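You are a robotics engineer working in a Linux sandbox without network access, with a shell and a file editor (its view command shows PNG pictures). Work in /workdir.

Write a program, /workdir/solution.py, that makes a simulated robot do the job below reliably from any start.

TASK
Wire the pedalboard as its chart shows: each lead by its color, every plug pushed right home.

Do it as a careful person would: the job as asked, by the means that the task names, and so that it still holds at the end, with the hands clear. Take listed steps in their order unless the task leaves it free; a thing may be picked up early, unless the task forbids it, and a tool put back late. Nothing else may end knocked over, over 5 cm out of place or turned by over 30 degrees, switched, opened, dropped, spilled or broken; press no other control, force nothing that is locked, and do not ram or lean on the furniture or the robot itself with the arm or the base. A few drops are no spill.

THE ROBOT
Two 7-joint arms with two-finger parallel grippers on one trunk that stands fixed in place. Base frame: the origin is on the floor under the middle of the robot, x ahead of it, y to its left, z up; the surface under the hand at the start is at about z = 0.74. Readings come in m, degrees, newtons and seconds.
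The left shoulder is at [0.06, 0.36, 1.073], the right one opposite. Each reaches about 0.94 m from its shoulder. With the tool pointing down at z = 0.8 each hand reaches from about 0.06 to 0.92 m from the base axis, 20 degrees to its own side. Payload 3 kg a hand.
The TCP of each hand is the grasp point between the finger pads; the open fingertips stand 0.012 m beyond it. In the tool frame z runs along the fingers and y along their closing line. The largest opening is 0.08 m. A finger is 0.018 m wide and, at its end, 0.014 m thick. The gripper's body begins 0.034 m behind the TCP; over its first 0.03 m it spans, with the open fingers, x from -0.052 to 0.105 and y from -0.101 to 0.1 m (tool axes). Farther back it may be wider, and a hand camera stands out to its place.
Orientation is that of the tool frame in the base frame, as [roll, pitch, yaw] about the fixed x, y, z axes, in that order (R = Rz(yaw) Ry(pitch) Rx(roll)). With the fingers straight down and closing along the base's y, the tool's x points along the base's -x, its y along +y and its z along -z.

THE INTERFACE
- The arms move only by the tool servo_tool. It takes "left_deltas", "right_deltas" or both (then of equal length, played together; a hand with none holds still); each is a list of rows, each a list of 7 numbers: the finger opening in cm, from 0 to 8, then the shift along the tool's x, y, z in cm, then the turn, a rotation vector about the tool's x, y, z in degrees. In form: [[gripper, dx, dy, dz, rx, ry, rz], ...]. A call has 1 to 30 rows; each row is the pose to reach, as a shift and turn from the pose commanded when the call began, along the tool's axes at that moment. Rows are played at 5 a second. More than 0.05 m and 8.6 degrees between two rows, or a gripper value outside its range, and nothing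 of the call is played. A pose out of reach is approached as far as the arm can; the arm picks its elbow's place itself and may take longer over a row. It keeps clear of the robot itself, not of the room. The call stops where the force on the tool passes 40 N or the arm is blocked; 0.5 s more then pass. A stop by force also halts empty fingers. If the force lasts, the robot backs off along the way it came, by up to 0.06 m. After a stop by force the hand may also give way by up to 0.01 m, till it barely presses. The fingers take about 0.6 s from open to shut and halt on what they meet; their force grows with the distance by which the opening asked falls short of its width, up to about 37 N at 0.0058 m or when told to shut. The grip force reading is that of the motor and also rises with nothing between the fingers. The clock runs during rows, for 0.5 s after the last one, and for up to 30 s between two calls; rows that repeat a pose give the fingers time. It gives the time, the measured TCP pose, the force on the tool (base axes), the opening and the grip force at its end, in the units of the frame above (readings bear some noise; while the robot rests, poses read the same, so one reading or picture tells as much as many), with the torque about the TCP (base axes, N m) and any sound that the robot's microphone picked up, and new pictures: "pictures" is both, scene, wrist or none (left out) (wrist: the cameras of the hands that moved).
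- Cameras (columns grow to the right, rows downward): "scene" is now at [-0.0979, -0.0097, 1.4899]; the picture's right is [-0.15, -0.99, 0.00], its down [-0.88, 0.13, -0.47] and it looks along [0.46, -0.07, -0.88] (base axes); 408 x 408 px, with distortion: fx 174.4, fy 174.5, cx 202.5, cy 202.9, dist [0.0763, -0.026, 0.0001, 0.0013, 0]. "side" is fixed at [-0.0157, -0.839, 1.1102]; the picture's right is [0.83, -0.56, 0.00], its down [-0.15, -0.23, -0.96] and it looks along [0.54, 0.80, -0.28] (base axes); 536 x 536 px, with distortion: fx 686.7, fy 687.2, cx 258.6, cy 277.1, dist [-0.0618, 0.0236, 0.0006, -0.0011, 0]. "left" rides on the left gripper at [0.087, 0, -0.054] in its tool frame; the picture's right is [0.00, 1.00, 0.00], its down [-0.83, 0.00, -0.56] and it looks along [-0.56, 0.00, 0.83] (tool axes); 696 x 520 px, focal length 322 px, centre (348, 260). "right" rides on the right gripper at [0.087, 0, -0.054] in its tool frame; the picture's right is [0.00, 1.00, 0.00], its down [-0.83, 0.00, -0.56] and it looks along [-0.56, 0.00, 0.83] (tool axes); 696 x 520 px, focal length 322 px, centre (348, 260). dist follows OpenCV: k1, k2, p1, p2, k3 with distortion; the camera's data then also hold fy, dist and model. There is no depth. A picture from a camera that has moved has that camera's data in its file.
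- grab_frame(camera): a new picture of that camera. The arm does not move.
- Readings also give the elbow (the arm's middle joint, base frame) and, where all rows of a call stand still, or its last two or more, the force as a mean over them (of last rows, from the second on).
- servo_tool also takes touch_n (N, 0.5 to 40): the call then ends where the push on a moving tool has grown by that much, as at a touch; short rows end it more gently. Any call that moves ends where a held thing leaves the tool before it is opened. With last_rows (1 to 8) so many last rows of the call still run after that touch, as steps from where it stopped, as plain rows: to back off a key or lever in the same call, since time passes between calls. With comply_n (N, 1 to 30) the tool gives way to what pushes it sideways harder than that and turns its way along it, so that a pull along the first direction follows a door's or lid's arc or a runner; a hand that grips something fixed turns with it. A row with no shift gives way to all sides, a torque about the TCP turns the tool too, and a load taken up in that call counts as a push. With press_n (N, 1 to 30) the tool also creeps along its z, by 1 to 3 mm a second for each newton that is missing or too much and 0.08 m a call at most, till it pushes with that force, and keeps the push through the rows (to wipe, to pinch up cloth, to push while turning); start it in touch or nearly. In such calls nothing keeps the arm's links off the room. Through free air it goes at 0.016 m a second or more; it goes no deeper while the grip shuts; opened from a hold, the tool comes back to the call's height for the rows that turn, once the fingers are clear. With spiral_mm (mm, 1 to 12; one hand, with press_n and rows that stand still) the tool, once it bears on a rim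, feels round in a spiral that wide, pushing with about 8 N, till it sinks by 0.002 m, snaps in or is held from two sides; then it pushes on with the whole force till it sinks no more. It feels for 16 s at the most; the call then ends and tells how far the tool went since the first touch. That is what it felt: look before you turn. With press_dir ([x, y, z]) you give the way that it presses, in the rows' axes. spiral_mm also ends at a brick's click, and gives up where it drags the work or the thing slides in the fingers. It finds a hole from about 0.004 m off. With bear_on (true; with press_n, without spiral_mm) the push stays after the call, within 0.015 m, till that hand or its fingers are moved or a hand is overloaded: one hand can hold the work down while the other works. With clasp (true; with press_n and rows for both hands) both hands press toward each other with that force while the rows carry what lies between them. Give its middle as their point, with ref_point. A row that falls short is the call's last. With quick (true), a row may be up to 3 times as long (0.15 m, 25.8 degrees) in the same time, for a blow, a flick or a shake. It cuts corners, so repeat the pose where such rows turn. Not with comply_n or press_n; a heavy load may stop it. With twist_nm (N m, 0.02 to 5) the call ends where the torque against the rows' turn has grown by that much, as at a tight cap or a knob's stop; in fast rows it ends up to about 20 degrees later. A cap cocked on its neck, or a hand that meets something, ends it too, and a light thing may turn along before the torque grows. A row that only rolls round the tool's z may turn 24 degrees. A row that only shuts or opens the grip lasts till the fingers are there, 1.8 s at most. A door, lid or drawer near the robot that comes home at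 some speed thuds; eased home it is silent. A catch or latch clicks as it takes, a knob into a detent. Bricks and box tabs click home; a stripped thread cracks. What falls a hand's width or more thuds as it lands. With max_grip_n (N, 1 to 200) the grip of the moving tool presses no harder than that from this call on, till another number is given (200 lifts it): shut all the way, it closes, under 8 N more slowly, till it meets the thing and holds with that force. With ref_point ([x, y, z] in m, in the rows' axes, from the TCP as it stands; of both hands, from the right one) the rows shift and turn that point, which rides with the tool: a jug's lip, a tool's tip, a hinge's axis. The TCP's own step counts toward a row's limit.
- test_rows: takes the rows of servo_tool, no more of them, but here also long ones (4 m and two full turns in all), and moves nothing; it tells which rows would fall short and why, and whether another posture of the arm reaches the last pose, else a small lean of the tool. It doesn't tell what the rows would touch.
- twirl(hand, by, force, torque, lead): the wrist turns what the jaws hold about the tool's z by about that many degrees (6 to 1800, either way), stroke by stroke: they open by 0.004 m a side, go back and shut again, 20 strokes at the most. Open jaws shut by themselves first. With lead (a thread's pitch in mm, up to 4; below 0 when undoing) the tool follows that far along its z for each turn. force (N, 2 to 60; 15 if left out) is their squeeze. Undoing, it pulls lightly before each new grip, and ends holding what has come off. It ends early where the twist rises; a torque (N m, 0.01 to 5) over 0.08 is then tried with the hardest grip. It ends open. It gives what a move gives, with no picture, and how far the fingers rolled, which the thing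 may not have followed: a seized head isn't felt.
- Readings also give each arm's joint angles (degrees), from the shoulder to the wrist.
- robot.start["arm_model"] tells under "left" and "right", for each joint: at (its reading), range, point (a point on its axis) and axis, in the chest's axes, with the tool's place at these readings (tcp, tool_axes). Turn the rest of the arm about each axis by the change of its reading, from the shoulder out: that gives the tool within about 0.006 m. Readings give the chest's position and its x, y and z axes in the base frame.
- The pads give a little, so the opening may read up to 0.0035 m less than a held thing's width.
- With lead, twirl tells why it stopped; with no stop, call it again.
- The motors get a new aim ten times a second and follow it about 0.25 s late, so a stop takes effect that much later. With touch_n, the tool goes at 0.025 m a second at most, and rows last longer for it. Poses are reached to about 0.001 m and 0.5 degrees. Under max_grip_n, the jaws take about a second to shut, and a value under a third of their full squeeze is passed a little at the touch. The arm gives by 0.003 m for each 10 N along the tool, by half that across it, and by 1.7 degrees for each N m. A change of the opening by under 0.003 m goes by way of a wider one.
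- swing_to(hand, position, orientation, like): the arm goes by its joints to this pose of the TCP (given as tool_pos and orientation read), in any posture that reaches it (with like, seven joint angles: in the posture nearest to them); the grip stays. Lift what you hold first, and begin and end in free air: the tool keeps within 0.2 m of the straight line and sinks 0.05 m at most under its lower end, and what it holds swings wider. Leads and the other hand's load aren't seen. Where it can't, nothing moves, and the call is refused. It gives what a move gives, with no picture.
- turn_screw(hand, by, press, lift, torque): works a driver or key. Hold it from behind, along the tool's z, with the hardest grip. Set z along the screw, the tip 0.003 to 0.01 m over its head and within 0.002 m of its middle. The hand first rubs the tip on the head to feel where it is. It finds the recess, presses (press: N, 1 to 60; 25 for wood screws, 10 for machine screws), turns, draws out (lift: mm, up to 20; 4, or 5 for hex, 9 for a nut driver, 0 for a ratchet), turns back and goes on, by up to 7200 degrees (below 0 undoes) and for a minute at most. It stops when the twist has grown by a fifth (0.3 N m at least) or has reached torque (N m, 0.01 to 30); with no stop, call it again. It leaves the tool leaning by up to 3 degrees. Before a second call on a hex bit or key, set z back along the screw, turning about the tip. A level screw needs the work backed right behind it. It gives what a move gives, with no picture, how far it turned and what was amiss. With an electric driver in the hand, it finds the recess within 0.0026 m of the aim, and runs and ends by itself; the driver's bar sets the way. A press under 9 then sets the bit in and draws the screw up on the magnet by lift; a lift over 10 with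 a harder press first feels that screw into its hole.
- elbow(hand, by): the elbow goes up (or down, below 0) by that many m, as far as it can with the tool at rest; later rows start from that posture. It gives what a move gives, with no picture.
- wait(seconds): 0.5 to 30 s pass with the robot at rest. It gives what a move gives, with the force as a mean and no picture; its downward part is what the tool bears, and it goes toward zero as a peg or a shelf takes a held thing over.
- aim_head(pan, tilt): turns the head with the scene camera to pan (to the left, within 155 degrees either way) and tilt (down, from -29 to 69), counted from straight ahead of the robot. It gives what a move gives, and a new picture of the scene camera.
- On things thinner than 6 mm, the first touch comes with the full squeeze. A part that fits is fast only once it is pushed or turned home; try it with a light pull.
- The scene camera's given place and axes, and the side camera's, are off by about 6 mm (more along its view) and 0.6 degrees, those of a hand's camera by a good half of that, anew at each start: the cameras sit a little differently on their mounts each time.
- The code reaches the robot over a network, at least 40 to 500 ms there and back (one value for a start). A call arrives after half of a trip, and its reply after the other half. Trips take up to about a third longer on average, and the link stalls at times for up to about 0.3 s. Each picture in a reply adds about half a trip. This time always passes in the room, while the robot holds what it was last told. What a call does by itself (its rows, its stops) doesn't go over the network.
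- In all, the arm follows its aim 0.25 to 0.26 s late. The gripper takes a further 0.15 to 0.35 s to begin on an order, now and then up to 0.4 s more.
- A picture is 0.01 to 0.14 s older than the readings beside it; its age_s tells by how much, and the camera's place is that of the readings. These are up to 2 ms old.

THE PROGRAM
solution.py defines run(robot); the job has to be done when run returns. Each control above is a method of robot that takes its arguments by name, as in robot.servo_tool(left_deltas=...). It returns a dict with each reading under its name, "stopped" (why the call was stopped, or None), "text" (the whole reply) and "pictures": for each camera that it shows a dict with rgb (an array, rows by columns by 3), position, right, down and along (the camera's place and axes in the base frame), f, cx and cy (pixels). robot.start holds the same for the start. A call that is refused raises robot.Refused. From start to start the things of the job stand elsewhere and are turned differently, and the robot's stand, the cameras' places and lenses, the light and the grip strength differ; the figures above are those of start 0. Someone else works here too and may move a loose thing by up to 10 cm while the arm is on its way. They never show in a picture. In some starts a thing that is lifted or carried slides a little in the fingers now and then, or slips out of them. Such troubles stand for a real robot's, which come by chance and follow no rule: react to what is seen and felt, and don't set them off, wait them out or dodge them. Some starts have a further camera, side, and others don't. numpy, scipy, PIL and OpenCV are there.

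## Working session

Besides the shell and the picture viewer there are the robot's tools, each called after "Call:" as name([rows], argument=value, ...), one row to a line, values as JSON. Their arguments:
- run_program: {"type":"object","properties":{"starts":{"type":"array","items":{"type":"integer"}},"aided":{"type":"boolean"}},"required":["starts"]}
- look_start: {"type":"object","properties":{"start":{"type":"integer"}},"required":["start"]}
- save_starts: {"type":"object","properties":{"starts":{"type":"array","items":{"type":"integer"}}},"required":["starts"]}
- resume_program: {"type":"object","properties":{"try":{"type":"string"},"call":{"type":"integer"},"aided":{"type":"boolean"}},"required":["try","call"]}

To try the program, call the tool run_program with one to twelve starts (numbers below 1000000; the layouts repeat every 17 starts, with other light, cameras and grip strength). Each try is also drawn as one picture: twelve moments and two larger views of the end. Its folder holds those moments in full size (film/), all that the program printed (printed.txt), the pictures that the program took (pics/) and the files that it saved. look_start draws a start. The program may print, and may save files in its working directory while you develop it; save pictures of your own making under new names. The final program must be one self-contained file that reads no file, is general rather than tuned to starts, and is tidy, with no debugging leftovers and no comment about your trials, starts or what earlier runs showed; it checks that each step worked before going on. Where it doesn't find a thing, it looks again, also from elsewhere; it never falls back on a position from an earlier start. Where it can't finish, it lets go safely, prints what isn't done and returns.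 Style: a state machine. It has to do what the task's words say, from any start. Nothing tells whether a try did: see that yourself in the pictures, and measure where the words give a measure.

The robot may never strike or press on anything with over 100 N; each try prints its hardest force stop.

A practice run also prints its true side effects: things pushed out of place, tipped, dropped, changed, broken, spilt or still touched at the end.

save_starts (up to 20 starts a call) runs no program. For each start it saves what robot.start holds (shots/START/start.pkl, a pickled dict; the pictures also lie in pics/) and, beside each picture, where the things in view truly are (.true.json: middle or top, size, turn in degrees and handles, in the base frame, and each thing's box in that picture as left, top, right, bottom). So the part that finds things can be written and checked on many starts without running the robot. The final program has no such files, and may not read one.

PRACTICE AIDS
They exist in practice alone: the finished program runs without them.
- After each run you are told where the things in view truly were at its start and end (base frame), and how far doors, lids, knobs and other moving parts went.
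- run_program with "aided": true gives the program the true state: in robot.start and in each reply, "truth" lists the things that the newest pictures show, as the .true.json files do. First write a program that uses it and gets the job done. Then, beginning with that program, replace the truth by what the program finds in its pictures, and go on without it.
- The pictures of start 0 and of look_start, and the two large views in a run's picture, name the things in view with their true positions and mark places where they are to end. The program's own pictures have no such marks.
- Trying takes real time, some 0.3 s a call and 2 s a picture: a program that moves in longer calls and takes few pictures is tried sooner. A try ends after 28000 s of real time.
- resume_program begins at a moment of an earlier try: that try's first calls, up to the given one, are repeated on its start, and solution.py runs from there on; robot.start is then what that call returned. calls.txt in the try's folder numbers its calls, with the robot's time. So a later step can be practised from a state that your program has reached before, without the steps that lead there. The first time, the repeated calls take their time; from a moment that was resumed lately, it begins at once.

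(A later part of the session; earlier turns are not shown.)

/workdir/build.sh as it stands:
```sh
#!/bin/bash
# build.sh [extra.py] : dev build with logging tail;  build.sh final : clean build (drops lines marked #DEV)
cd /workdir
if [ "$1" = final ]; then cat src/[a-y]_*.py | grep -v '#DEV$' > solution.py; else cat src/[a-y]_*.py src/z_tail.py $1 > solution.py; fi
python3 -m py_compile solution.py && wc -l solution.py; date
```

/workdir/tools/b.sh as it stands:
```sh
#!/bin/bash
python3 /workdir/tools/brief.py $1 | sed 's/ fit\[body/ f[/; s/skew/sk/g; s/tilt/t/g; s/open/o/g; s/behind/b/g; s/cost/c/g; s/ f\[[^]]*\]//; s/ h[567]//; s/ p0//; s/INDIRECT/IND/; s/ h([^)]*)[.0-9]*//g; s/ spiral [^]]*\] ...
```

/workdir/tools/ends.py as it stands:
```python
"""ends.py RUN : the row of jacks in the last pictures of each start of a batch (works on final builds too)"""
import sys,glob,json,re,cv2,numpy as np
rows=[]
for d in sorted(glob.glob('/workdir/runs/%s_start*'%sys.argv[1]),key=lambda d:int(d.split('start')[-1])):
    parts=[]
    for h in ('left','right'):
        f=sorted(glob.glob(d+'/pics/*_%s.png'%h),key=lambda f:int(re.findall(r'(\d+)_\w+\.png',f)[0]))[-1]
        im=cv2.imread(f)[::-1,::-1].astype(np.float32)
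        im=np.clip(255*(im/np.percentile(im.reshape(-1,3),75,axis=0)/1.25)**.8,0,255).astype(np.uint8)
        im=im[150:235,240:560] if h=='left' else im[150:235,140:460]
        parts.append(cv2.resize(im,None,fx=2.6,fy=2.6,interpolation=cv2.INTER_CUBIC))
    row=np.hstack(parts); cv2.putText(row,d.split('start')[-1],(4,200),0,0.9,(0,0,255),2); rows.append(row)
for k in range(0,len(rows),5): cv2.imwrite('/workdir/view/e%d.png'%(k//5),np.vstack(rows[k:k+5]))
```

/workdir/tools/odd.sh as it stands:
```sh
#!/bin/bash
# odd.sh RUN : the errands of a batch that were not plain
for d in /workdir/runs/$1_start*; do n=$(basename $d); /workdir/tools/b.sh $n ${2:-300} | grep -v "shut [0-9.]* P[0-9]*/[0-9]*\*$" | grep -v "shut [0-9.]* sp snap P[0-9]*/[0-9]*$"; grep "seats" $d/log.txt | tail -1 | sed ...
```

Call:
run_program(starts=[134,139,151,156,142,146,133,136,137,140])

```text
start 134: the program ran to its end; ended at 1506 s after 422 calls; force stops 0; side effects: none; picture: runs/032_start134/film.png
truly, at the start (base frame, m): orange lead middle [0.36, 0.169, 0.744]; orange plug middle [0.364, 0.294, 0.747], turned -1.0 degrees; orange plug middle [0.354, 0.045, 0.747], turned 177.0 degrees; white lead middle [0.378, -0.018, 0.743]; white plug middle [0.385, 0.154, 0.745], turned 177.0 degrees; blue lead middle [0.407, 0.105, 0.743]; blue plug middle [0.407, 0.294, 0.747], turned 148.0 degrees; blue plug middle [0.407, -0.084, 0.747], turned 129.0 degrees; red lead middle [0.441, 0.119, 0.743]; red plug middle [0.44, 0.325, 0.745], turned 179.0 degrees; red plug middle [0.443, -0.087, 0.745], turned 2.0 degrees; green lead middle [0.468, 0.192, 0.744]; green plug middle [0.476, 0.316, 0.747], turned 176.0 degrees; green plug middle [0.462, 0.068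, 0.747], turned -2.0 degrees; purple lead middle [0.492, -0.029, 0.743]; purple plug middle [0.514, 0.141, 0.745], turned 172.0 degrees
truly, at the end (base frame, m): orange lead middle [0.46, 0.218, 0.779]; orange plug middle [0.536, 0.196, 0.786], turned 88.0 degrees; orange plug middle [0.535, 0.241, 0.786], turned -92.0 degrees; white lead middle [0.446, 0.083, 0.768]; white plug middle [0.53, 0.009, 0.786], turned -90.0 degrees; white plug middle [0.529, 0.165, 0.786], turned -90.0 degrees; blue lead middle [0.44, 0.045, 0.767]; blue plug middle [0.537, -0.04, 0.786], turned 84.0 degrees; blue plug middle [0.536, 0.134, 0.786], turned 92.0 degrees; red lead middle [0.439, -0.068, 0.761]; red plug middle [0.529, 0.047, 0.786], turned -86.0 degrees; red plug middle [0.531, -0.178, 0.786], turned -90.0 degrees; green lead middle [0.464, -0.116, 0.776]; green plug middle [0.538, -0.147, 0.786], turned 89.0 degrees; green plug middle [0.538, -0.102, 0.786], turned 92.0 degrees; purple lead middle [0.465, -0.019, 0.769]
The pedalboard is wired as its chart shows.

start 139: the program ran to its end; ended at 1660 s after 497 calls; force stops 0; side effects: none; picture: runs/032_start139/film.png
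truly, at the start (base frame, m): orange lead middle [0.359, 0.192, 0.744]; orange plug middle [0.372, 0.316, 0.747], turned -5.0 degrees; orange plug middle [0.347, 0.068, 0.747], turned 176.0 degrees; white lead middle [0.358, -0.016, 0.743]; white plug middle [0.4, 0.149, 0.746], turned 161.0 degrees; white plug middle [0.34, -0.186, 0.745], turned -7.0 degrees; blue lead middle [0.42, 0.191, 0.743]; blue plug middle [0.42, 0.381, 0.747], turned 120.0 degrees; blue plug middle [0.421, 0.002, 0.747], turned 80.0 degrees; red lead middle [0.391, 0.096, 0.744]; red plug middle [0.455, 0.292, 0.746], turned 162.0 degrees; red plug middle [0.329, -0.101, 0.746], turned -21.0 degrees; green lead middle [0.467, 0.257, 0.744]; green plug middle [0.473, 0.381, 0.747], turned 177.0 degrees; green plug middle [0.463, 0.132, 0.747], turned -1.0 degrees; purple lead middle [0.487, 0.051, 0.743]
truly, at the end (base frame, m): orange lead middle [0.457, 0.238, 0.779]; orange plug middle [0.533, 0.216, 0.786], turned 90.0 degrees; orange plug middle [0.533, 0.261, 0.786], turned -92.0 degrees; white lead middle [0.444, 0.104, 0.771]; white plug middle [0.526, 0.185, 0.786], turned 90.0 degrees; white plug middle [0.527, 0.029, 0.787], turned 91.0 degrees; blue lead middle [0.437, 0.065, 0.768]; blue plug middle [0.535, -0.02, 0.786], turned 89.0 degrees; blue plug middle [0.534, 0.154, 0.786], turned 91.0 degrees; red lead middle [0.438, -0.043, 0.76]; red plug middle [0.527, 0.067, 0.786], turned 91.0 degrees; red plug middle [0.529, -0.158, 0.786], turned 91.0 degrees; green lead middle [0.46, -0.102, 0.78]; green plug middle [0.536, -0.127, 0.786], turned 89.0 degrees; green plug middle [0.536, -0.081, 0.786], turned 90.0 degrees; purple lead middle [0.451, 0.02, 0.763]
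The pedalboard is wired as its chart shows.

start 151: the program ran to its end; ended at 1429 s after 456 calls; force stops 0; side effects: none; picture: runs/032_start151/film.png
truly, at the start (base frame, m): orange lead middle [0.36, 0.169, 0.744]; orange plug middle [0.364, 0.294, 0.747], turned -1.0 degrees; orange plug middle [0.354, 0.045, 0.747], turned 177.0 degrees; white lead middle [0.378, -0.018, 0.743]; white plug middle [0.385, 0.154, 0.745], turned 177.0 degrees; white plug middle [0.373, -0.189, 0.745], turned -1.0 degrees; blue lead middle [0.407, 0.105, 0.743]; blue plug middle [0.407, 0.294, 0.747], turned 148.0 degrees; blue plug middle [0.407, -0.084, 0.747], turned 129.0 degrees; red lead middle [0.441, 0.119, 0.743]; red plug middle [0.44, 0.325, 0.745], turned 179.0 degrees; red plug middle [0.443, -0.087, 0.745], turned 2.0 degrees; green lead middle [0.468, 0.192, 0.744]; green plug middle [0.476, 0.316, 0.747], turned 176.0 degrees; green plug middle [0.462, 0.068, 0.747], turned -2.0 degrees; purple lead middle [0.492, -0.029, 0.743]
truly, at the end (base frame, m): orange lead middle [0.46, 0.218, 0.78]; orange plug middle [0.536, 0.196, 0.786], turned -88.0 degrees; orange plug middle [0.535, 0.241, 0.786], turned -90.0 degrees; white lead middle [0.445, 0.085, 0.768]; white plug middle [0.53, 0.009, 0.786], turned 90.0 degrees; white plug middle [0.529, 0.165, 0.786], turned 108.0 degrees; blue lead middle [0.44, 0.045, 0.767]; blue plug middle [0.537, -0.04, 0.786], turned 86.0 degrees; blue plug middle [0.536, 0.134, 0.786], turned 91.0 degrees; red lead middle [0.438, -0.061, 0.761]; red plug middle [0.529, 0.047, 0.786], turned -88.0 degrees; red plug middle [0.531, -0.178, 0.786], turned -91.0 degrees; green lead middle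 [0.461, -0.119, 0.786]; green plug middle [0.538, -0.147, 0.786], turned 91.0 degrees; green plug middle [0.538, -0.101, 0.786], turned 89.0 degrees; purple lead middle [0.448, 0.007, 0.762]
The pedalboard is wired as its chart shows.

start 156: the program ran to its end; ended at 1178 s after 392 calls; force stops 0; side effects: none; picture: runs/032_start156/film.png
truly, at the start (base frame, m): orange lead middle [0.359, 0.192, 0.744]; orange plug middle [0.372, 0.316, 0.747], turned -5.0 degrees; orange plug middle [0.347, 0.068, 0.747], turned 176.0 degrees; white lead middle [0.358, -0.016, 0.743]; white plug middle [0.4, 0.148, 0.746], turned 161.0 degrees; white plug middle [0.34, -0.186, 0.745], turned -7.0 degrees; blue lead middle [0.42, 0.191, 0.743]; blue plug middle [0.42, 0.381, 0.747], turned 119.0 degrees; blue plug middle [0.421, 0.002, 0.747], turned 80.0 degrees; red lead middle [0.391, 0.095, 0.744]; red plug middle [0.455, 0.291, 0.746], turned 162.0 degrees; red plug middle [0.329, -0.101, 0.746], turned -21.0 degrees; green lead middle [0.467, 0.257, 0.744]; green plug middle [0.473, 0.381, 0.747], turned 177.0 degrees; green plug middle [0.463, 0.132, 0.747], turned -1.0 degrees; purple lead middle [0.487, 0.051, 0.743]
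truly, at the end (base frame, m): orange lead middle [0.457, 0.238, 0.78]; orange plug middle [0.533, 0.261, 0.786], turned 89.0 degrees; orange plug middle [0.533, 0.216, 0.786], turned -90.0 degrees; white lead middle [0.441, 0.106, 0.773]; white plug middle [0.526, 0.185, 0.786], turned -11.0 degrees; white plug middle [0.528, 0.029, 0.786], turned -90.0 degrees; blue lead middle [0.437, 0.066, 0.77]; blue plug middle [0.535, -0.02, 0.786], turned 85.0 degrees; blue plug middle [0.534, 0.154, 0.786], turned 93.0 degrees; red lead middle [0.437, -0.047, 0.76]; red plug middle [0.527, 0.067, 0.786], turned 91.0 degrees; red plug middle [0.529, -0.158, 0.786], turned -159.0 degrees; green lead middle [0.46, -0.102, 0.78]; green plug middle [0.536, -0.127, 0.786], turned 90.0 degrees; green plug middle [0.536, -0.082, 0.786], turned 90.0 degrees; purple lead middle [0.447, 0.03, 0.761]
The pedalboard is wired as its chart shows.

start 142: the program ran to its end; ended at 1171 s after 371 calls; force stops 0; side effects: none; picture: runs/032_start142/film.png
truly, at the start (base frame, m): orange lead middle [0.352, 0.072, 0.745]; orange plug middle [0.353, 0.197, 0.747], turned 179.0 degrees; orange plug middle [0.367, -0.051, 0.747], turned 7.0 degrees; white lead middle [0.337, -0.089, 0.743]; white plug middle [0.322, 0.081, 0.745], turned -176.0 degrees; white plug middle [0.355, -0.26, 0.745], turned 6.0 degrees; blue lead middle [0.4, 0.066, 0.743]; blue plug middle [0.392, 0.255, 0.747], turned 141.0 degrees; blue plug middle [0.409, -0.123, 0.747], turned 137.0 degrees; red lead middle [0.464, 0.063, 0.743]; red plug middle [0.456, 0.269, 0.745], turned -179.0 degrees; red plug middle [0.474, -0.143, 0.745], turned 4.0 degrees; green lead middle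 [0.506, 0.127, 0.744]; green plug middle [0.502, 0.251, 0.747], turned -178.0 degrees; green plug middle [0.513, 0.003, 0.747], turned 3.0 degrees; purple lead middle [0.489, -0.086, 0.743]
truly, at the end (base frame, m): orange lead middle [0.466, 0.153, 0.784]; orange plug middle [0.54, 0.185, 0.786], turned 95.0 degrees; orange plug middle [0.543, 0.139, 0.786], turned 95.0 degrees; white lead middle [0.461, 0.023, 0.772]; white plug middle [0.539, 0.108, 0.786], turned 85.0 degrees; white plug middle [0.553, -0.047, 0.786], turned -90.0 degrees; blue lead middle [0.459, -0.017, 0.77]; blue plug middle [0.549, 0.078, 0.786], turned 75.0 degrees; blue plug middle [0.564, -0.096, 0.786], turned -88.0 degrees; red lead middle [0.469, -0.129, 0.759]; red plug middle [0.569, -0.234, 0.786], turned 92.0 degrees; red plug middle [0.549, -0.01, 0.786], turned 96.0 degrees; green lead middle [0.495, -0.183, 0.779]; green plug middle [0.57, -0.157, 0.786], turned -85.0 degrees; green plug middle [0.574, -0.202, 0.786], turned -85.0 degrees; purple lead middle [0.473, -0.056, 0.764]
The pedalboard is wired as its chart shows.

start 146: the program ran to its end; ended at 1282 s after 383 calls; force stops 0; side effects: none; picture: runs/032_start146/film.png
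truly, at the start (base frame, m): orange lead middle [0.438, 0.213, 0.744]; orange plug middle [0.431, 0.337, 0.747], turned 4.0 degrees; orange plug middle [0.443, 0.089, 0.747], turned -178.0 degrees; white lead middle [0.452, 0.081, 0.743]; white plug middle [0.464, 0.252, 0.745], turned 177.0 degrees; white plug middle [0.441, -0.09, 0.745], turned -3.0 degrees; blue lead middle [0.482, 0.144, 0.743]; blue plug middle [0.469, 0.333, 0.747], turned 23.0 degrees; blue plug middle [0.494, -0.045, 0.747], turned 173.0 degrees; red lead middle [0.53, 0.189, 0.743]; red plug middle [0.515, 0.394, 0.745], turned -175.0 degrees; red plug middle [0.508, -0.014, 0.745], turned -12.0 degrees; green lead middle [0.572, 0.215, 0.744]; green plug middle [0.586, 0.339, 0.747], turned 173.0 degrees; green plug middle [0.561, 0.091, 0.747], turned -4.0 degrees; purple lead middle [0.572, 0.005, 0.743]
truly, at the end (base frame, m): orange lead middle [0.56, 0.302, 0.78]; orange plug middle [0.637, 0.323, 0.786], turned -92.0 degrees; orange plug middle [0.635, 0.278, 0.786], turned -93.0 degrees; white lead middle [0.54, 0.17, 0.769]; white plug middle [0.627, 0.247, 0.786], turned -89.0 degrees; white plug middle [0.62, 0.091, 0.786], turned 93.0 degrees; blue lead middle [0.532, 0.132, 0.767]; blue plug middle [0.626, 0.042, 0.786], turned -80.0 degrees; blue plug middle [0.632, 0.216, 0.786], turned 89.0 degrees; red lead middle [0.526, 0.024, 0.76]; red plug middle [0.622, 0.129, 0.786], turned 86.0 degrees; red plug middle [0.613, -0.096, 0.786], turned -96.0 degrees; green lead middle [0.546, -0.043, 0.78]; green plug middle [0.623, -0.02, 0.786], turned -93.0 degrees; green plug middle [0.622, -0.065, 0.786], turned -92.0 degrees; purple lead middle [0.54, 0.089, 0.762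]
The pedalboard is wired as its chart shows.

start 133: the program ran to its end; ended at 1244 s after 370 calls; force stops 0; side effects: none; picture: runs/032_start133/film.png
truly, at the start (base frame, m): orange lead middle [0.41, 0.2, 0.744]; orange plug middle [0.421, 0.324, 0.747], turned -5.0 degrees; orange plug middle [0.399, 0.076, 0.747], turned 176.0 degrees; white lead middle [0.415, -0.009, 0.743]; white plug middle [0.428, 0.162, 0.745], turned 171.0 degrees; white plug middle [0.413, -0.18, 0.745], turned 0.0 degrees; blue lead middle [0.463, 0.193, 0.744]; blue plug middle [0.47, 0.382, 0.747], turned -5.0 degrees; blue plug middle [0.47, 0.004, 0.747], turned -177.0 degrees; red lead middle [0.509, 0.025, 0.744]; red plug middle [0.561, 0.221, 0.747], turned -176.0 degrees; red plug middle [0.508, -0.179, 0.745], turned 8.0 degrees; green lead middle [0.528, 0.197, 0.744]; green plug middle [0.532, 0.322, 0.747], turned 178.0 degrees; green plug middle [0.527, 0.073, 0.747], turned 0.0 degrees; purple lead middle [0.538, 0.024, 0.743]
truly, at the end (base frame, m): orange lead middle [0.566, 0.274, 0.779]; orange plug middle [0.638, 0.241, 0.786], turned 74.0 degrees; orange plug middle [0.645, 0.286, 0.786], turned -99.0 degrees; white lead middle [0.53, 0.145, 0.772]; white plug middle [0.626, 0.211, 0.786], turned -96.0 degrees; white plug middle [0.602, 0.057, 0.786], turned 80.0 degrees; blue lead middle [0.519, 0.108, 0.77]; blue plug middle [0.602, 0.008, 0.786], turned -99.0 degrees; blue plug middle [0.628, 0.18, 0.786], turned -99.0 degrees; red lead middle [0.503, 0.001, 0.759]; red plug middle [0.608, 0.095, 0.786], turned -97.0 degrees; red plug middle [0.574, -0.128, 0.786], turned 85.0 degrees; green lead middle [0.514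, -0.067, 0.779]; green plug middle [0.593, -0.053, 0.786], turned -96.0 degrees; green plug middle [0.586, -0.098, 0.786], turned -99.0 degrees; purple lead middle [0.52, 0.069, 0.767]
The pedalboard is wired as its chart shows.

start 136: the program ran to its end; ended at 1112 s after 336 calls; force stops 0; side effects: none; picture: runs/032_start136/film.png
truly, at the start (base frame, m): orange lead middle [0.287, 0.031, 0.744]; orange plug middle [0.281, 0.156, 0.747], turned 3.0 degrees; orange plug middle [0.292, -0.093, 0.747], turned -178.0 degrees; white lead middle [0.316, -0.12, 0.743]; white plug middle [0.32, 0.051, 0.745], turned 178.0 degrees; white plug middle [0.314, -0.291, 0.745], turned 0.0 degrees; blue lead middle [0.352, -0.054, 0.743]; blue plug middle [0.347, 0.136, 0.747], turned 140.0 degrees; blue plug middle [0.357, -0.243, 0.747], turned 135.0 degrees; red lead middle [0.39, -0.17, 0.743]; red plug middle [0.373, 0.036, 0.745], turned -176.0 degrees; red plug middle [0.408, -0.375, 0.745], turned 6.0 degrees; green lead middle [0.482, -0.056, 0.746]; green plug middle [0.477, 0.069, 0.747], turned 1.0 degrees; green plug middle [0.494, -0.18, 0.747], turned -170.0 degrees; purple lead middle [0.468, -0.186, 0.743]
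truly, at the end (base frame, m): orange lead middle [0.461, 0.082, 0.779]; orange plug middle [0.536, 0.056, 0.786], turned 81.0 degrees; orange plug middle [0.539, 0.101, 0.786], turned -95.0 degrees; white lead middle [0.436, -0.048, 0.773]; white plug middle [0.526, 0.025, 0.786], turned 82.0 degrees; white plug middle [0.517, -0.131, 0.786], turned -99.0 degrees; blue lead middle [0.429, -0.087, 0.77]; blue plug middle [0.521, -0.18, 0.786], turned 55.0 degrees; blue plug middle [0.532, -0.006, 0.786], turned 88.0 degrees; red lead middle [0.419, -0.201, 0.761]; red plug middle [0.519, -0.093, 0.786], turned -93.0 degrees; red plug middle [0.505, -0.317, 0.786], turned 105.0 degrees; green lead middle [0.439, -0.255, 0.78]; green plug middle [0.517, -0.242, 0.786], turned -94.0 degrees; green plug middle [0.514, -0.287, 0.786], turned -94.0 degrees; purple lead middle [0.437, -0.128, 0.762]
The pedalboard is wired as its chart shows.

start 137: the program ran to its end; ended at 1091 s after 359 calls; force stops 0; side effects: none; picture: runs/032_start137/film.png
truly, at the start (base frame, m): orange lead middle [0.334, 0.064, 0.744]; orange plug middle [0.341, 0.188, 0.747], turned -3.0 degrees; orange plug middle [0.325, -0.06, 0.747], turned 175.0 degrees; white lead middle [0.37, -0.044, 0.743]; white plug middle [0.376, 0.127, 0.745], turned 177.0 degrees; white plug middle [0.365, -0.215, 0.745], turned -1.0 degrees; blue lead middle [0.396, 0.053, 0.743]; blue plug middle [0.391, 0.242, 0.747], turned 135.0 degrees; blue plug middle [0.402, -0.136, 0.747], turned 146.0 degrees; red lead middle [0.426, -0.039, 0.743]; red plug middle [0.434, 0.167, 0.745], turned 177.0 degrees; red plug middle [0.419, -0.245, 0.745], turned -1.0 degrees; green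 lead middle [0.465, 0.127, 0.744]; green plug middle [0.472, 0.252, 0.747], turned 177.0 degrees; green plug middle [0.461, 0.003, 0.747], turned -2.0 degrees; purple lead middle [0.468, -0.072, 0.743]
truly, at the end (base frame, m): orange lead middle [0.462, 0.124, 0.779]; orange plug middle [0.533, 0.16, 0.786], turned -78.0 degrees; orange plug middle [0.541, 0.115, 0.786], turned -82.0 degrees; white lead middle [0.466, -0.007, 0.772]; white plug middle [0.538, 0.083, 0.786], turned 91.0 degrees; white plug middle [0.563, -0.071, 0.786], turned -82.0 degrees; blue lead middle [0.468, -0.047, 0.769]; blue plug middle [0.55, 0.054, 0.786], turned 95.0 degrees; blue plug middle [0.578, -0.118, 0.786], turned -82.0 degrees; red lead middle [0.484, -0.159, 0.761]; red plug middle [0.592, -0.255, 0.786], turned -78.0 degrees; red plug middle [0.557, -0.033, 0.786], turned 100.0 degrees; green lead middle [0.515, -0.21, 0.78]; green plug middle [0.587, -0.179, 0.786], turned -80.0 degrees; green plug middle [0.594, -0.224, 0.786], turned 101.0 degrees; purple lead middle [0.483, -0.085, 0.762]
The pedalboard is wired as its chart shows.

start 140: the program ran to its end; ended at 1171 s after 358 calls; force stops 0; side effects: none; picture: runs/032_start140/film.png
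truly, at the start (base frame, m): orange lead middle [0.379, -0.006, 0.744]; orange plug middle [0.382, 0.119, 0.747], turned -1.0 degrees; orange plug middle [0.375, -0.13, 0.747], turned 177.0 degrees; white lead middle [0.419, -0.117, 0.743]; white plug middle [0.431, 0.054, 0.745], turned 175.0 degrees; white plug middle [0.408, -0.287, 0.745], turned -3.0 degrees; blue lead middle [0.453, 0.011, 0.743]; blue plug middle [0.443, 0.2, 0.747], turned 131.0 degrees; blue plug middle [0.462, -0.178, 0.747], turned 151.0 degrees; red lead middle [0.541, -0.006, 0.743]; red plug middle [0.569, 0.198, 0.745], turned 171.0 degrees; red plug middle [0.515, -0.211, 0.745], turned -6.0 degrees; green lead middle [0.506, 0.101, 0.744]; green plug middle [0.51, 0.225, 0.747], turned 178.0 degrees; green plug middle [0.504, -0.024, 0.747], turned -1.0 degrees; purple lead middle [0.578, -0.161, 0.743]
truly, at the end (base frame, m): orange lead middle [0.538, 0.093, 0.779]; orange plug middle [0.614, 0.071, 0.786], turned 86.0 degrees; orange plug middle [0.614, 0.116, 0.786], turned -93.0 degrees; white lead middle [0.52, -0.039, 0.774]; white plug middle [0.607, 0.039, 0.786], turned 76.0 degrees; white plug middle [0.606, -0.116, 0.786], turned -96.0 degrees; blue lead middle [0.515, -0.078, 0.774]; blue plug middle [0.613, -0.165, 0.786], turned -92.0 degrees; blue plug middle [0.614, 0.008, 0.786], turned -90.0 degrees; red lead middle [0.514, -0.191, 0.761]; red plug middle [0.606, -0.078, 0.786], turned -89.0 degrees; red plug middle [0.605, -0.303, 0.786], turned 93.0 degrees; green lead middle [0.536, -0.247, 0.782]; green plug middle [0.612, -0.227, 0.786], turned -89.0 degrees; green plug middle [0.612, -0.273, 0.786], turned 92.0 degrees; purple lead middle [0.524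, -0.118, 0.763]
The pedalboard is wired as its chart shows.
```

```bash
cd /workdir && cp -r src /tmp/src_032 && python3 tools/ends.py 032; tools/odd.sh 032 2>&1 | cut -c1-210 | head -80
```

```text
##### 032_start133
 188: L red 6 (d133 y119 yaw89 s1.00) [sk0 z17 c2.8] shut 9.8 !! move failed in move convey stopped in row 17 (left hand): the held thing left the tool; the commanded pose is now the measured one {'left': array
 seats{6: 1.8} end 1244
   seats {1.0, 1.8, -0.2, -0.5, 1.0, 0.8, 0.3, -0.2, 1.3, 1.0, -0.7, -0.5}
##### 032_start134
 240: R purple 5 IND (d28 y94 yaw81 s1.00) [rake sk0 t24 o0 b39 z17 c4.5] cable 0.73 [-0.5 0. 0.] RAKE
 378: L purple 9 (d178 y-208 yaw-92 s1.00) [sk-12 z17 c5.9] fit (d178 y-209 h6 yaw-90 p-0 s1.00) None FAILED
 708: R red 12 IND (d0 y-327 yaw-50 s1.00) [rake sk0 t24 o0 b79 z16 c5.0] cable 0.78 [-0.5 0. 0.] down True [-0.4 0.6 2.2] [0.3 0.5 1.6] RAKE
 end 1506
   seats {-0.7, -0.5, 0.5, -0.2, 0.3, 0.5, -1.0, -0.2, 0.3, 0.0, -0.5, -0.5}
##### 032_start136
 end 1112
   seats {-0.2, -0.2, 1.0, 1.3, 0.8, 1.0, -0.2, 0.3, 1.5, 1.0, -0.2, 0.0}
##### 032_start137
 673: L blue 8 IND (d222 y-164 yaw-106 s1.00) [cable sk0 z14 c5.2] cable 0.83 [0. 0. 0.] shut 4.2 LAY_DOWN place [-180. -135.] -70.0 1.6
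 end 1091
   seats {-0.7, -0.5, 0.8, 0.5, 0.3, 0.3, -0.7, -0.5, 0.3, 0.5, -0.5, -0.7}
##### 032_start139
 227: L purple 5 (d55 y159 yaw89 s1.00) [sk58 t24 o62 b-2 z16 c3.2] shut 9.9 GIVE_UP_JACK LAY_DOWN place [-160. -105.] -90.0 2.0
 487: R purple 5 (d121 y153 yaw125 s1.00) [sk0 z17 c2.5] shut 9.7 LAY_DOWN place [-150. 135.] 50.0 1.1
 1149: L orange 2 IND (d180 y67 yaw-119 s1.00) [cable sk0 z14 c4.7] cable 0.88 [0. 0. 0.] shut 3.5 LAY_DOWN place [-150. 75.] -90.0 1.2
 end 1660
   seats {-0.5, -0.7, 0.8, 0.8, 0.5, 0.5, -0.7, -0.5, -0.5, -0.2, 0.3, 0.0}
##### 032_start140
 218: L purple 9 IND (d56 y88 yaw96 s1.00) [rake sk0 t24 o0 b39 z16 c4.5] cable 0.65 [0. 0. 0.] RAKE
 end 1170
   seats {-0.7, -0.5, 1.0, 1.0, 0.5, 0.8, -0.2, 0.3, 1.3, 0.8, -0.2, 0.0}
##### 032_start142
 58: L green 11 (d38 y255 yaw86 s1.00) [sk64 t24 o71 b-3 z16 c3.7] fit (d39 y255 h7 yaw88 p0 s1.00) None FAILED
 83: R green 11 IND (d48 y22 yaw-92 s1.00) [rake sk0 t24 o0 b43 z16 c4.5] cable 0.84 [-1. 0. 0.] RAKE
 209: R green 10 (d154 y-50 yaw101 s1.00) [sk0 z17 c1.8] shut 14.4 PUT_BACK FAILED
 end 1171
   seats {-0.7, -0.7, 0.3, 0.5, 0.0, 0.8, -0.7, -1.0, -0.5, -0.5, 0.3, 0.5}
##### 032_start146
 62: L green 10 IND (d58 y198 yaw85 s0.99) [rake sk0 t24 o0 b43 z17 c4.5] cable 0.73 [0. 0. 0.] RAKE
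 405: L purple 5 (d120 y125 yaw84 s0.95) [sk0 z14 c0.0] shut 10.3 LAY_DOWN place [-90. 120.] 10.0 1.6
 end 1282
   seats {-0.7, -0.7, 0.8, 0.3, 0.3, 0.5, -0.5, -0.7, -0.7, -0.7, 0.5, 0.3}
##### 032_start151
 58: L green 11 (d65 y260 yaw87 s0.98) [sk64 z14 c2.6] shut 12.1 LAY_DOWN place [-130. -210.] -70.0 4.0
 282: R purple 5 IND (d28 y94 yaw83 s1.00) [rake sk0 t24 o0 b39 z16 c4.5] cable 0.68 [-0.5 0. 0.] RAKE
 959: L white 7 IND (d148 y-157 yaw-87 s0.88) [cable sk0 z14 c5.1] cable 0.67 [1. 0.5 0.] shut 3.3 LAY_DOWN place [-170. -105.] -70.0 1.2 conveyed False 3.3 [2.6 -1.7 -0.7] PUT_BACK FAILED
 seats{12: 2.5} 1011: R red 12 (d14 y-225 h46 yaw0 s1.00) [seated sk0 z50 c0.0] shut 10.4 P12/9 P12/18
 1048: L white 7 (d156 y-146 yaw-89 s0.85) [sk51 z14 c2.3] shut 10.3 LAY_DOWN place [-180. -105.] -70.0 1.4
 1183: L orange 1 (d173 y240 yaw86 s1.00) [sk64 z14 c2.6] down True [-0.6 0.2 -0.9] [0.2 -0.5 -0.5] shut 30.6 PUT_BACK FAILED
 end 1429
   seats {-0.7, -0.5, 0.8, 1.0, 0.3, 0.5, -0.2, -0.5, 0.5, 1.3, -0.5, -0.5}
##### 032_start156
 seats{9: 2.3} 705: L purple 9 (d14 y-118 h46 yaw0 s1.00) [seated sk0 z50 c0.0] shut 10.1 P8/18 P11/21 P12/21
 889: R orange 2 IND (d211 y95 yaw227 s1.00) [sk0 z14 c0.0] shut 12.3 LAY_DOWN place [-170. 120.] -110.0 1.8
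 end 1178
   seats {-0.7, -0.5, 0.5, 1.3, 0.8, 0.8, -0.2, -0.5, -0.2, -0.2, 0.5, 0.8}
```

View /workdir/view/e0.png

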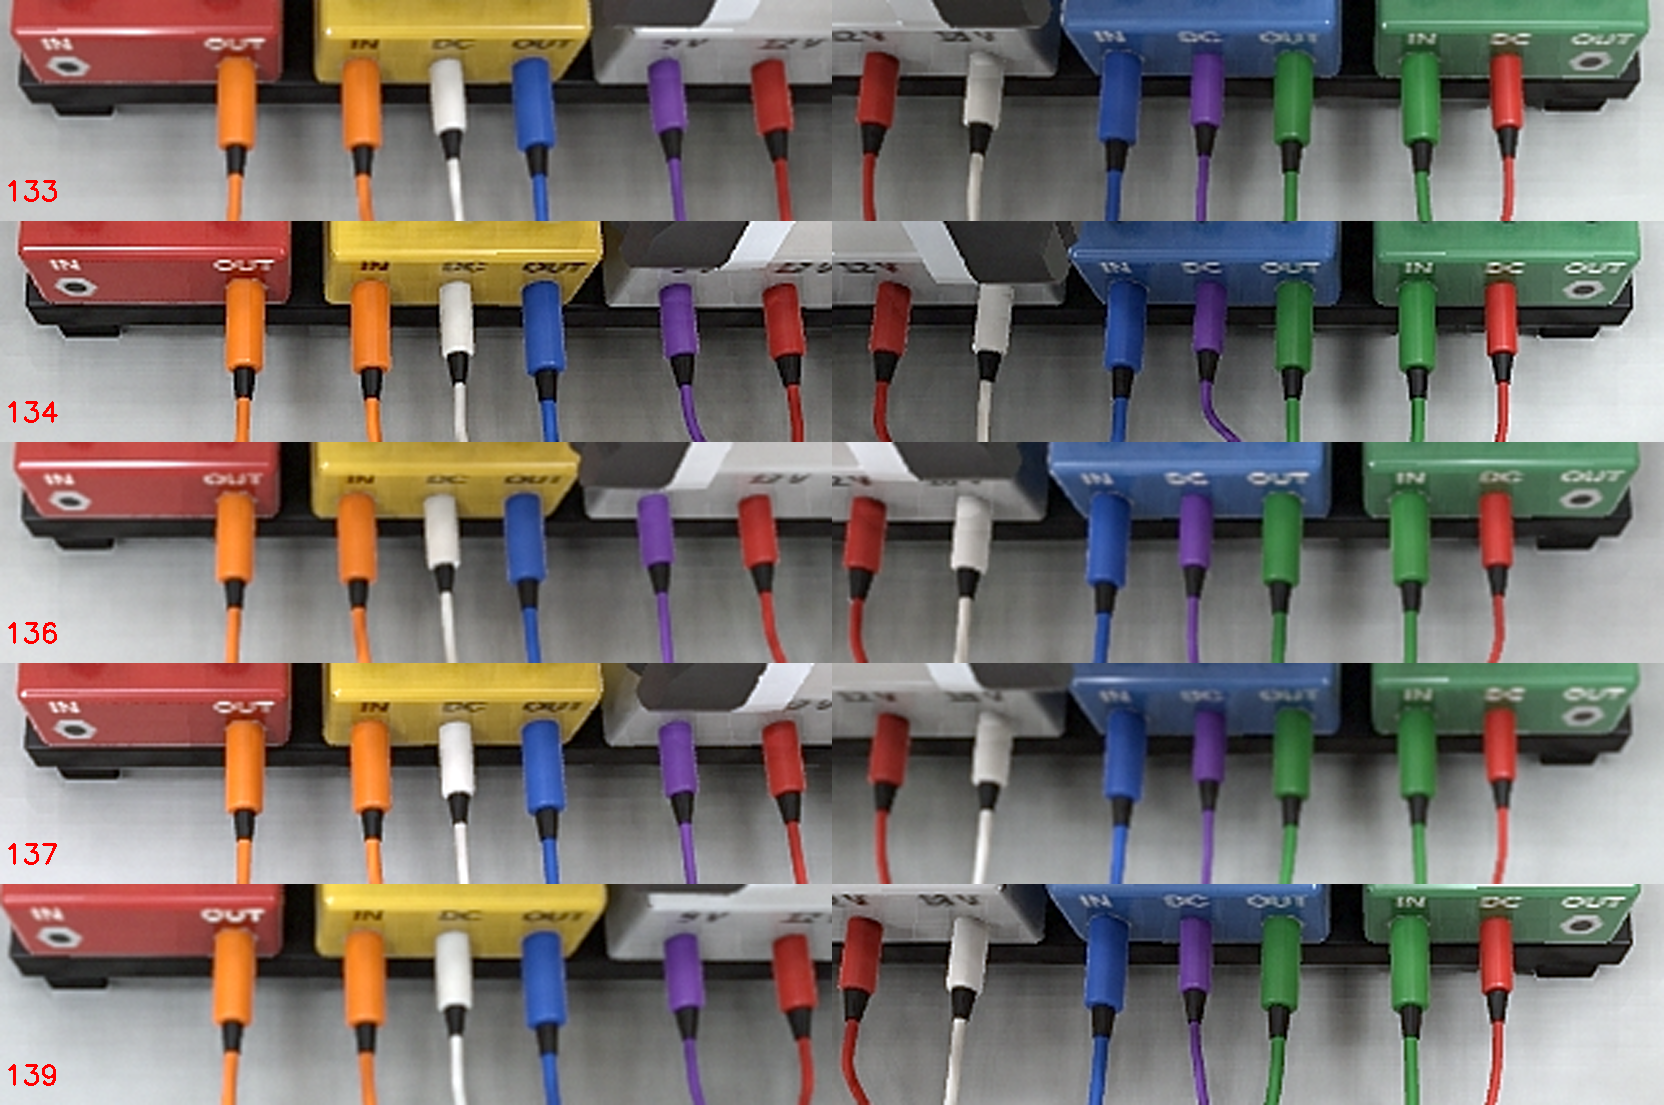

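View /workdir/view/e1.png

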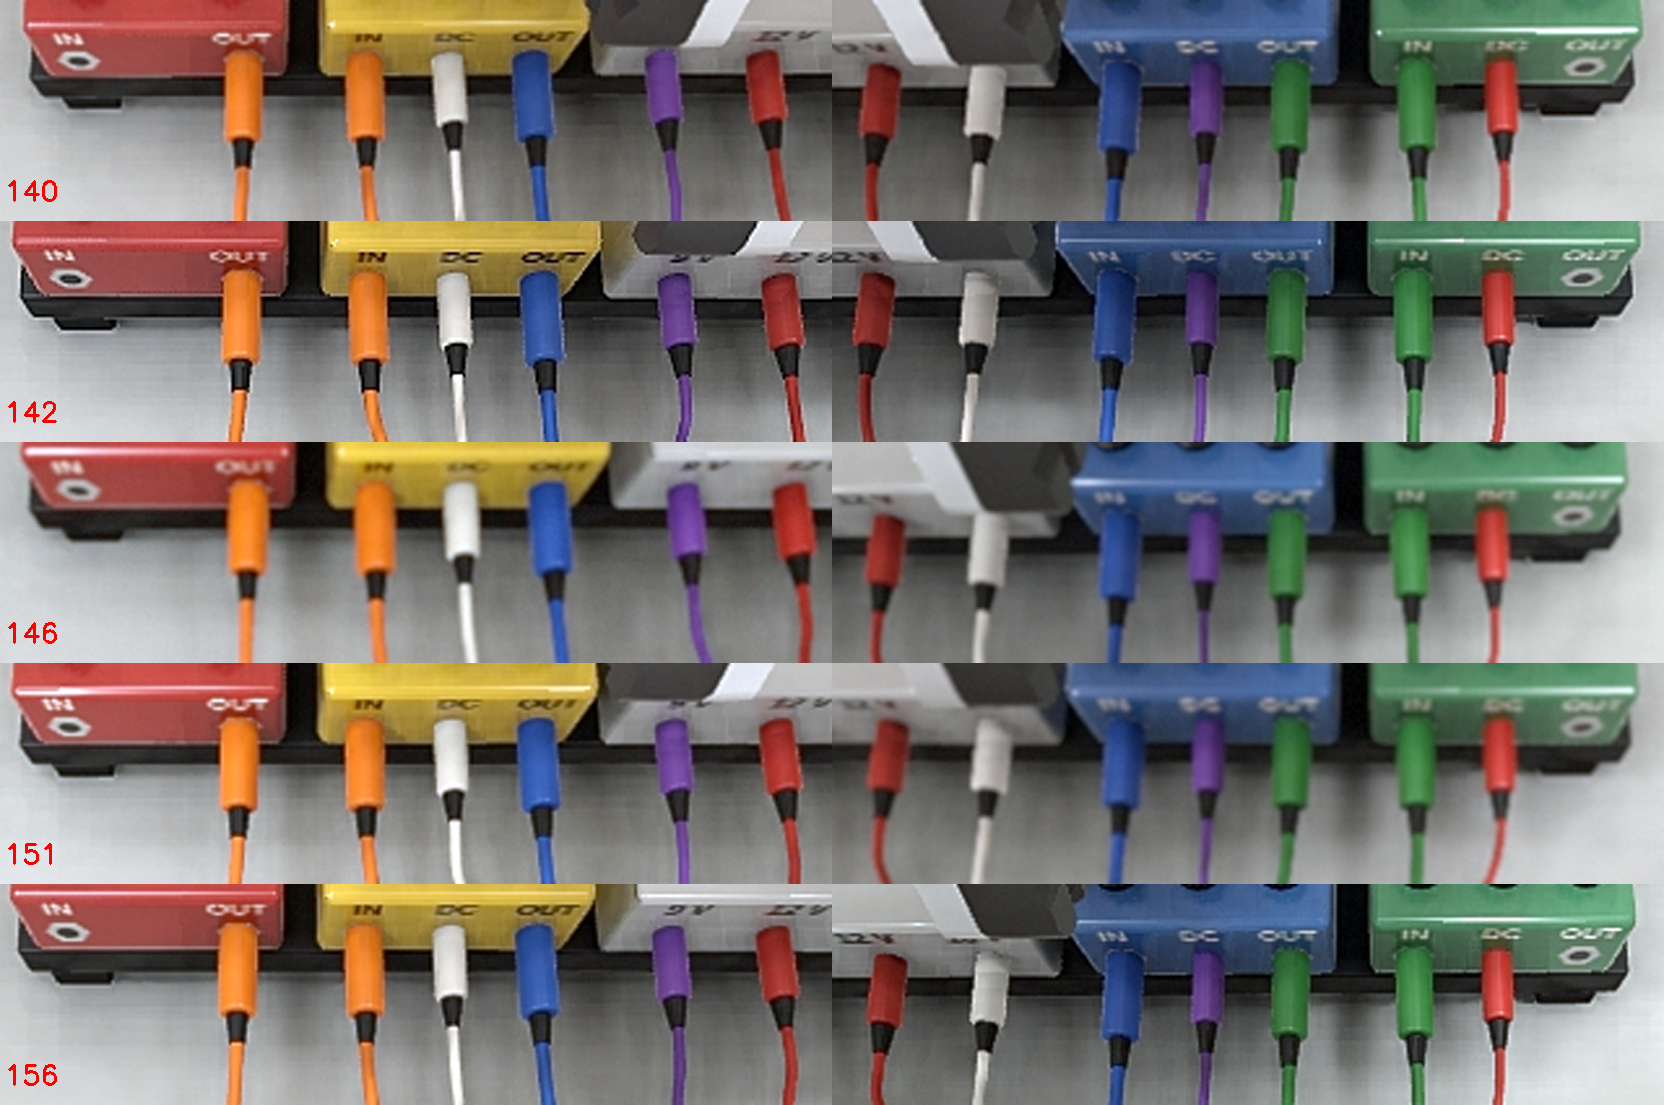

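```bash
cd /workdir && grep -n -B14 -A25 "held thing left" runs/032_start133/log.txt | cut -c1-260 | head -70; for s in 134 139 151 156 142 146 133 136 137 140; do echo $s; tools/b.sh 032_start$s 130 | grep orange; done
```

```text
39-   seats {12: 0.3}
40-   red 6 (d133 y119 h6 yaw89 p0 s1.00) 0.0 [body skew0 tilt4 open25 behind-2 z17 cost2.8]
41-   order ['red', 'green', 'purple', 'blue', 'white', 'orange']
42-== approach t=188
43-  >> left red 6 True (d133 y119 h6 yaw89 p0 s1.00) [body skew0 tilt4 open25 behind-2 z17 cost2.8]
44-== measure_plug t=196
45-   fit (d131 y118 h6 yaw88 p-2 s1.00) [body skew0 tilt2 open25 behind-2 z17 cost2.8]
46-== take t=201
47-   down False [ 0. -2.  1.] [0.5 0.7 0.3]
48-   shut 9.8 [-2.   0.  12.6 -4.3] [-0.1  0.2  0. ]
49-== lift t=214
50-   lifted True 9.8 over 0.00 [ 0.   0.  -0.3]
51-   hold [-0.2 -0.1 12.4 -2.4] 0.95
52-== carry t=218
53:   !! move failed in move convey stopped in row 17 (left hand): the held thing left the tool; the commanded pose is now the measured one {'left': array([-3.4, 26.7,  1.1, 12.8,  0.1,  0.1])} {'left': array([ 13.,  23.,  11., 127., -12.,  28.,  38.])}
54-   conveyed False 0.3 [ 0.  -0.8  0.3]
55-== put_back t=225
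56-== failed t=227
57-== withdraw t=227
58-   risen True over 0.00
59-== survey t=231
60-   jacks [[0, 1, 2, 3, 4, 5], [8, 9, 10, 11, 13]] 0.48 [ 0.1 -0.1  0.3] -0.03
61-   seats {12: 0.3}
62-   red 6 (d53 y76 h6 yaw39 p0 s1.00) 0.0 [body skew12 tilt24 open29 behind2 z17 cost1.1]
63-   order ['red', 'green', 'purple', 'blue', 'white', 'orange']
64-== approach t=238
65-  >> left red 6 True (d53 y76 h6 yaw39 p0 s1.00) [body skew24 tilt14 open35 behind1 z16 cost1.3]
66-== measure_plug t=247
67-   fit (d54 y76 h7 yaw38 p-5 s1.00) [body skew12 tilt19 open29 behind2 z16 cost1.1]
68-== take t=251
69-   down False [-0.7 -0.9 -0.1] [-0.6 -0.2  0.6]
70-   shut 9.7 [  2.    0.   10.4 -24.2] [-0.1 -0.1 -0.1]
71-== lift t=268
72-   lifted True 9.7 over 0.00 [ 0.3 -0.   0.3]
73-   hold [  1.2  -0.1  10.3 -22.2] 0.75
74-== carry t=272
75-   conveyed True 9.7 [-0.4  0.3 -0.8]
76-== line_up t=277
77-   jacks [[2, 3, 4, 8, 9, 10]] 0.37 [-0.3 -0.4 -0. ] 0.13
78-   hold [  0.5  -0.1   9.8 -22.1] 0.82
134
 1303: L orange 1 (d188 y5 yaw-94 s1.00) [sk0 z14 c0.0] shut 12.2 P32/13*
 1415: L orange 2 (d208 y92 yaw-133 s1.00) [sk0 z14 c0.0] shut 12.4 P31/16*
139
 966: L orange 1 (d195 y10 yaw-99 s1.00) [sk0 z17 c1.5] shut 12.2 P30/20*
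 1062: L orange 1 (d15 y194 h46 yaw0 s1.00) [seated sk0 z50 c0.0] shut 12.4 P31/17*
 1149: L orange 2 IND (d180 y67 yaw-119 s1.00) [cable sk0 z14 c4.7] cable 0.88 [0. 0. 0.] shut 3.5 LAY_DOWN place [-150. 75.] -90.
 1201: L orange 2 (d169 y63 yaw-109 s1.00) [sk0 z14 c0.6] shut 12.5 P31/18*
151
 1183: L orange 1 (d173 y240 yaw86 s1.00) [sk64 z14 c2.6] down True [-0.6 0.2 -0.9] [0.2 -0.5 -0.5] shut 30.6 PUT_BACK FAILED
 1240: L orange 1 (d184 y12 yaw-83 s1.00) [sk0 z14 c0.0] shut 12.7 P31/21*
 1342: L orange 2 (d202 y86 yaw-130 s1.00) [sk0 z14 c0.0] shut 12.8 P31/12*
156
 seats{9: 1.8} 812: L orange 1 (d155 y238 yaw78 s0.99) [sk58 z14 c2.3] shut 12.5 P31/17*
 889: R orange 2 IND (d211 y95 yaw227 s1.00) [sk0 z14 c0.0] shut 12.3 LAY_DOWN place [-170. 120.] -110.0 1.8
 950: L orange 2 (d196 y94 yaw-122 s1.00) [sk0 z14 c0.0] shut 12.6 P31/15*
142
 869: R orange 1 (d186 y214 yaw86 s1.00) [sk0 z14 c0.0] shut 12.1 P32/14*
 955: L orange 2 (d201 y88 yaw-131 s1.00) [sk0 z14 c0.0] shut 12.1 P31/17*
146
 907: L orange 1 (d210 y192 yaw95 s1.00) [sk0 z14 c0.0] shut 12.7 P30/18*
 1001: L orange 2 (d172 y60 yaw-111 s1.00) [sk0 z17 c1.5] shut 12.4 P31/17*
133
 seats{6: 1.8} 1065: L orange 1 (d218 y-44 yaw-86 s1.00) [sk0 z15 c0.0] shut 12.3 P31/13*
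 seats{6: 2.0} 1158: L orange 2 (d217 y106 yaw-141 s1.00) [sk-24 z15 c1.0] shut 12.0 P30/20*
136
 938: L orange 1 (d242 y-8 yaw-85 s1.00) [sk0 z14 c0.0] shut 12.4 P31/17*
 1030: L orange 2 (d216 y109 yaw-136 s1.00) [sk0 z14 c0.0] shut 12.7 P30/18*
137
 924: R orange 1 (d194 y244 yaw78 s1.00) [sk0 z14 c0.0] shut 12.2 P30/15*
 1012: L orange 2 (d210 y94 yaw-135 s1.00) [sk0 z14 c0.0] shut 12.2 P31/14*
140
 988: L orange 1 (d246 y-47 yaw-93 s1.00) [sk0 z14 c0.0] shut 12.3 P31/16*
 1086: L orange 2 (d213 y98 yaw-137 s1.00) [sk0 z14 c0.0] shut 12.4 P31/15*
```

```bash
cd /workdir && ./build.sh final && cp solution.py best_032.py && grep -n -i -E "dev\(|#DEV|debug|todo|open\(|pickle|import os|start [0-9]|run [0-9]|trial|truth|imwrite|print\(" solution.py; python3 -m pyflakes solution.py 2>&1 | head; awk 'length>140' solution.py | wc -l
sed -n '/^def run/,$p' solution.py; python3 - <<'E'
import ast,re,collections
s=open('/workdir/solution.py').read(); t=ast.parse(s)
names=[n.name for n in ast.walk(t) if isinstance(n,(ast.FunctionDef,ast.ClassDef))]+[x.id for n in t.body if isinstance(n,ast.Assign) for y in n.targets for x in ast.walk(y) if isinstance(x,ast.Name)]
print('unused:',[n for n in set(names) if len(re.findall(r'\b%s\b'%n,s))<2])
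E
```

```text
2215 solution.py
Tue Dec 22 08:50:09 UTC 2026
337:        trial = Board(*values[:3], np.degrees(values[3]))
338:        return trial, np.vstack([view.project(trial.jack(index)) - pixels for view, index, pixels in sightings])
1721:                print("The step '%s' could not be carried out: %s" % (state.__name__, trouble))
2204:            print("Not done: nothing is wired, since the board or its chart could not be made out.")
2206:            print("The pedalboard is wired as its chart shows.")
2210:                print("Not done: the %s lead's plug %s the jack %s." % (colour, fault, JACKS[jack][0]))
python3.13: No module named pyflakes
0
def run(robot):
    Job(robot).run()
unused: []
```

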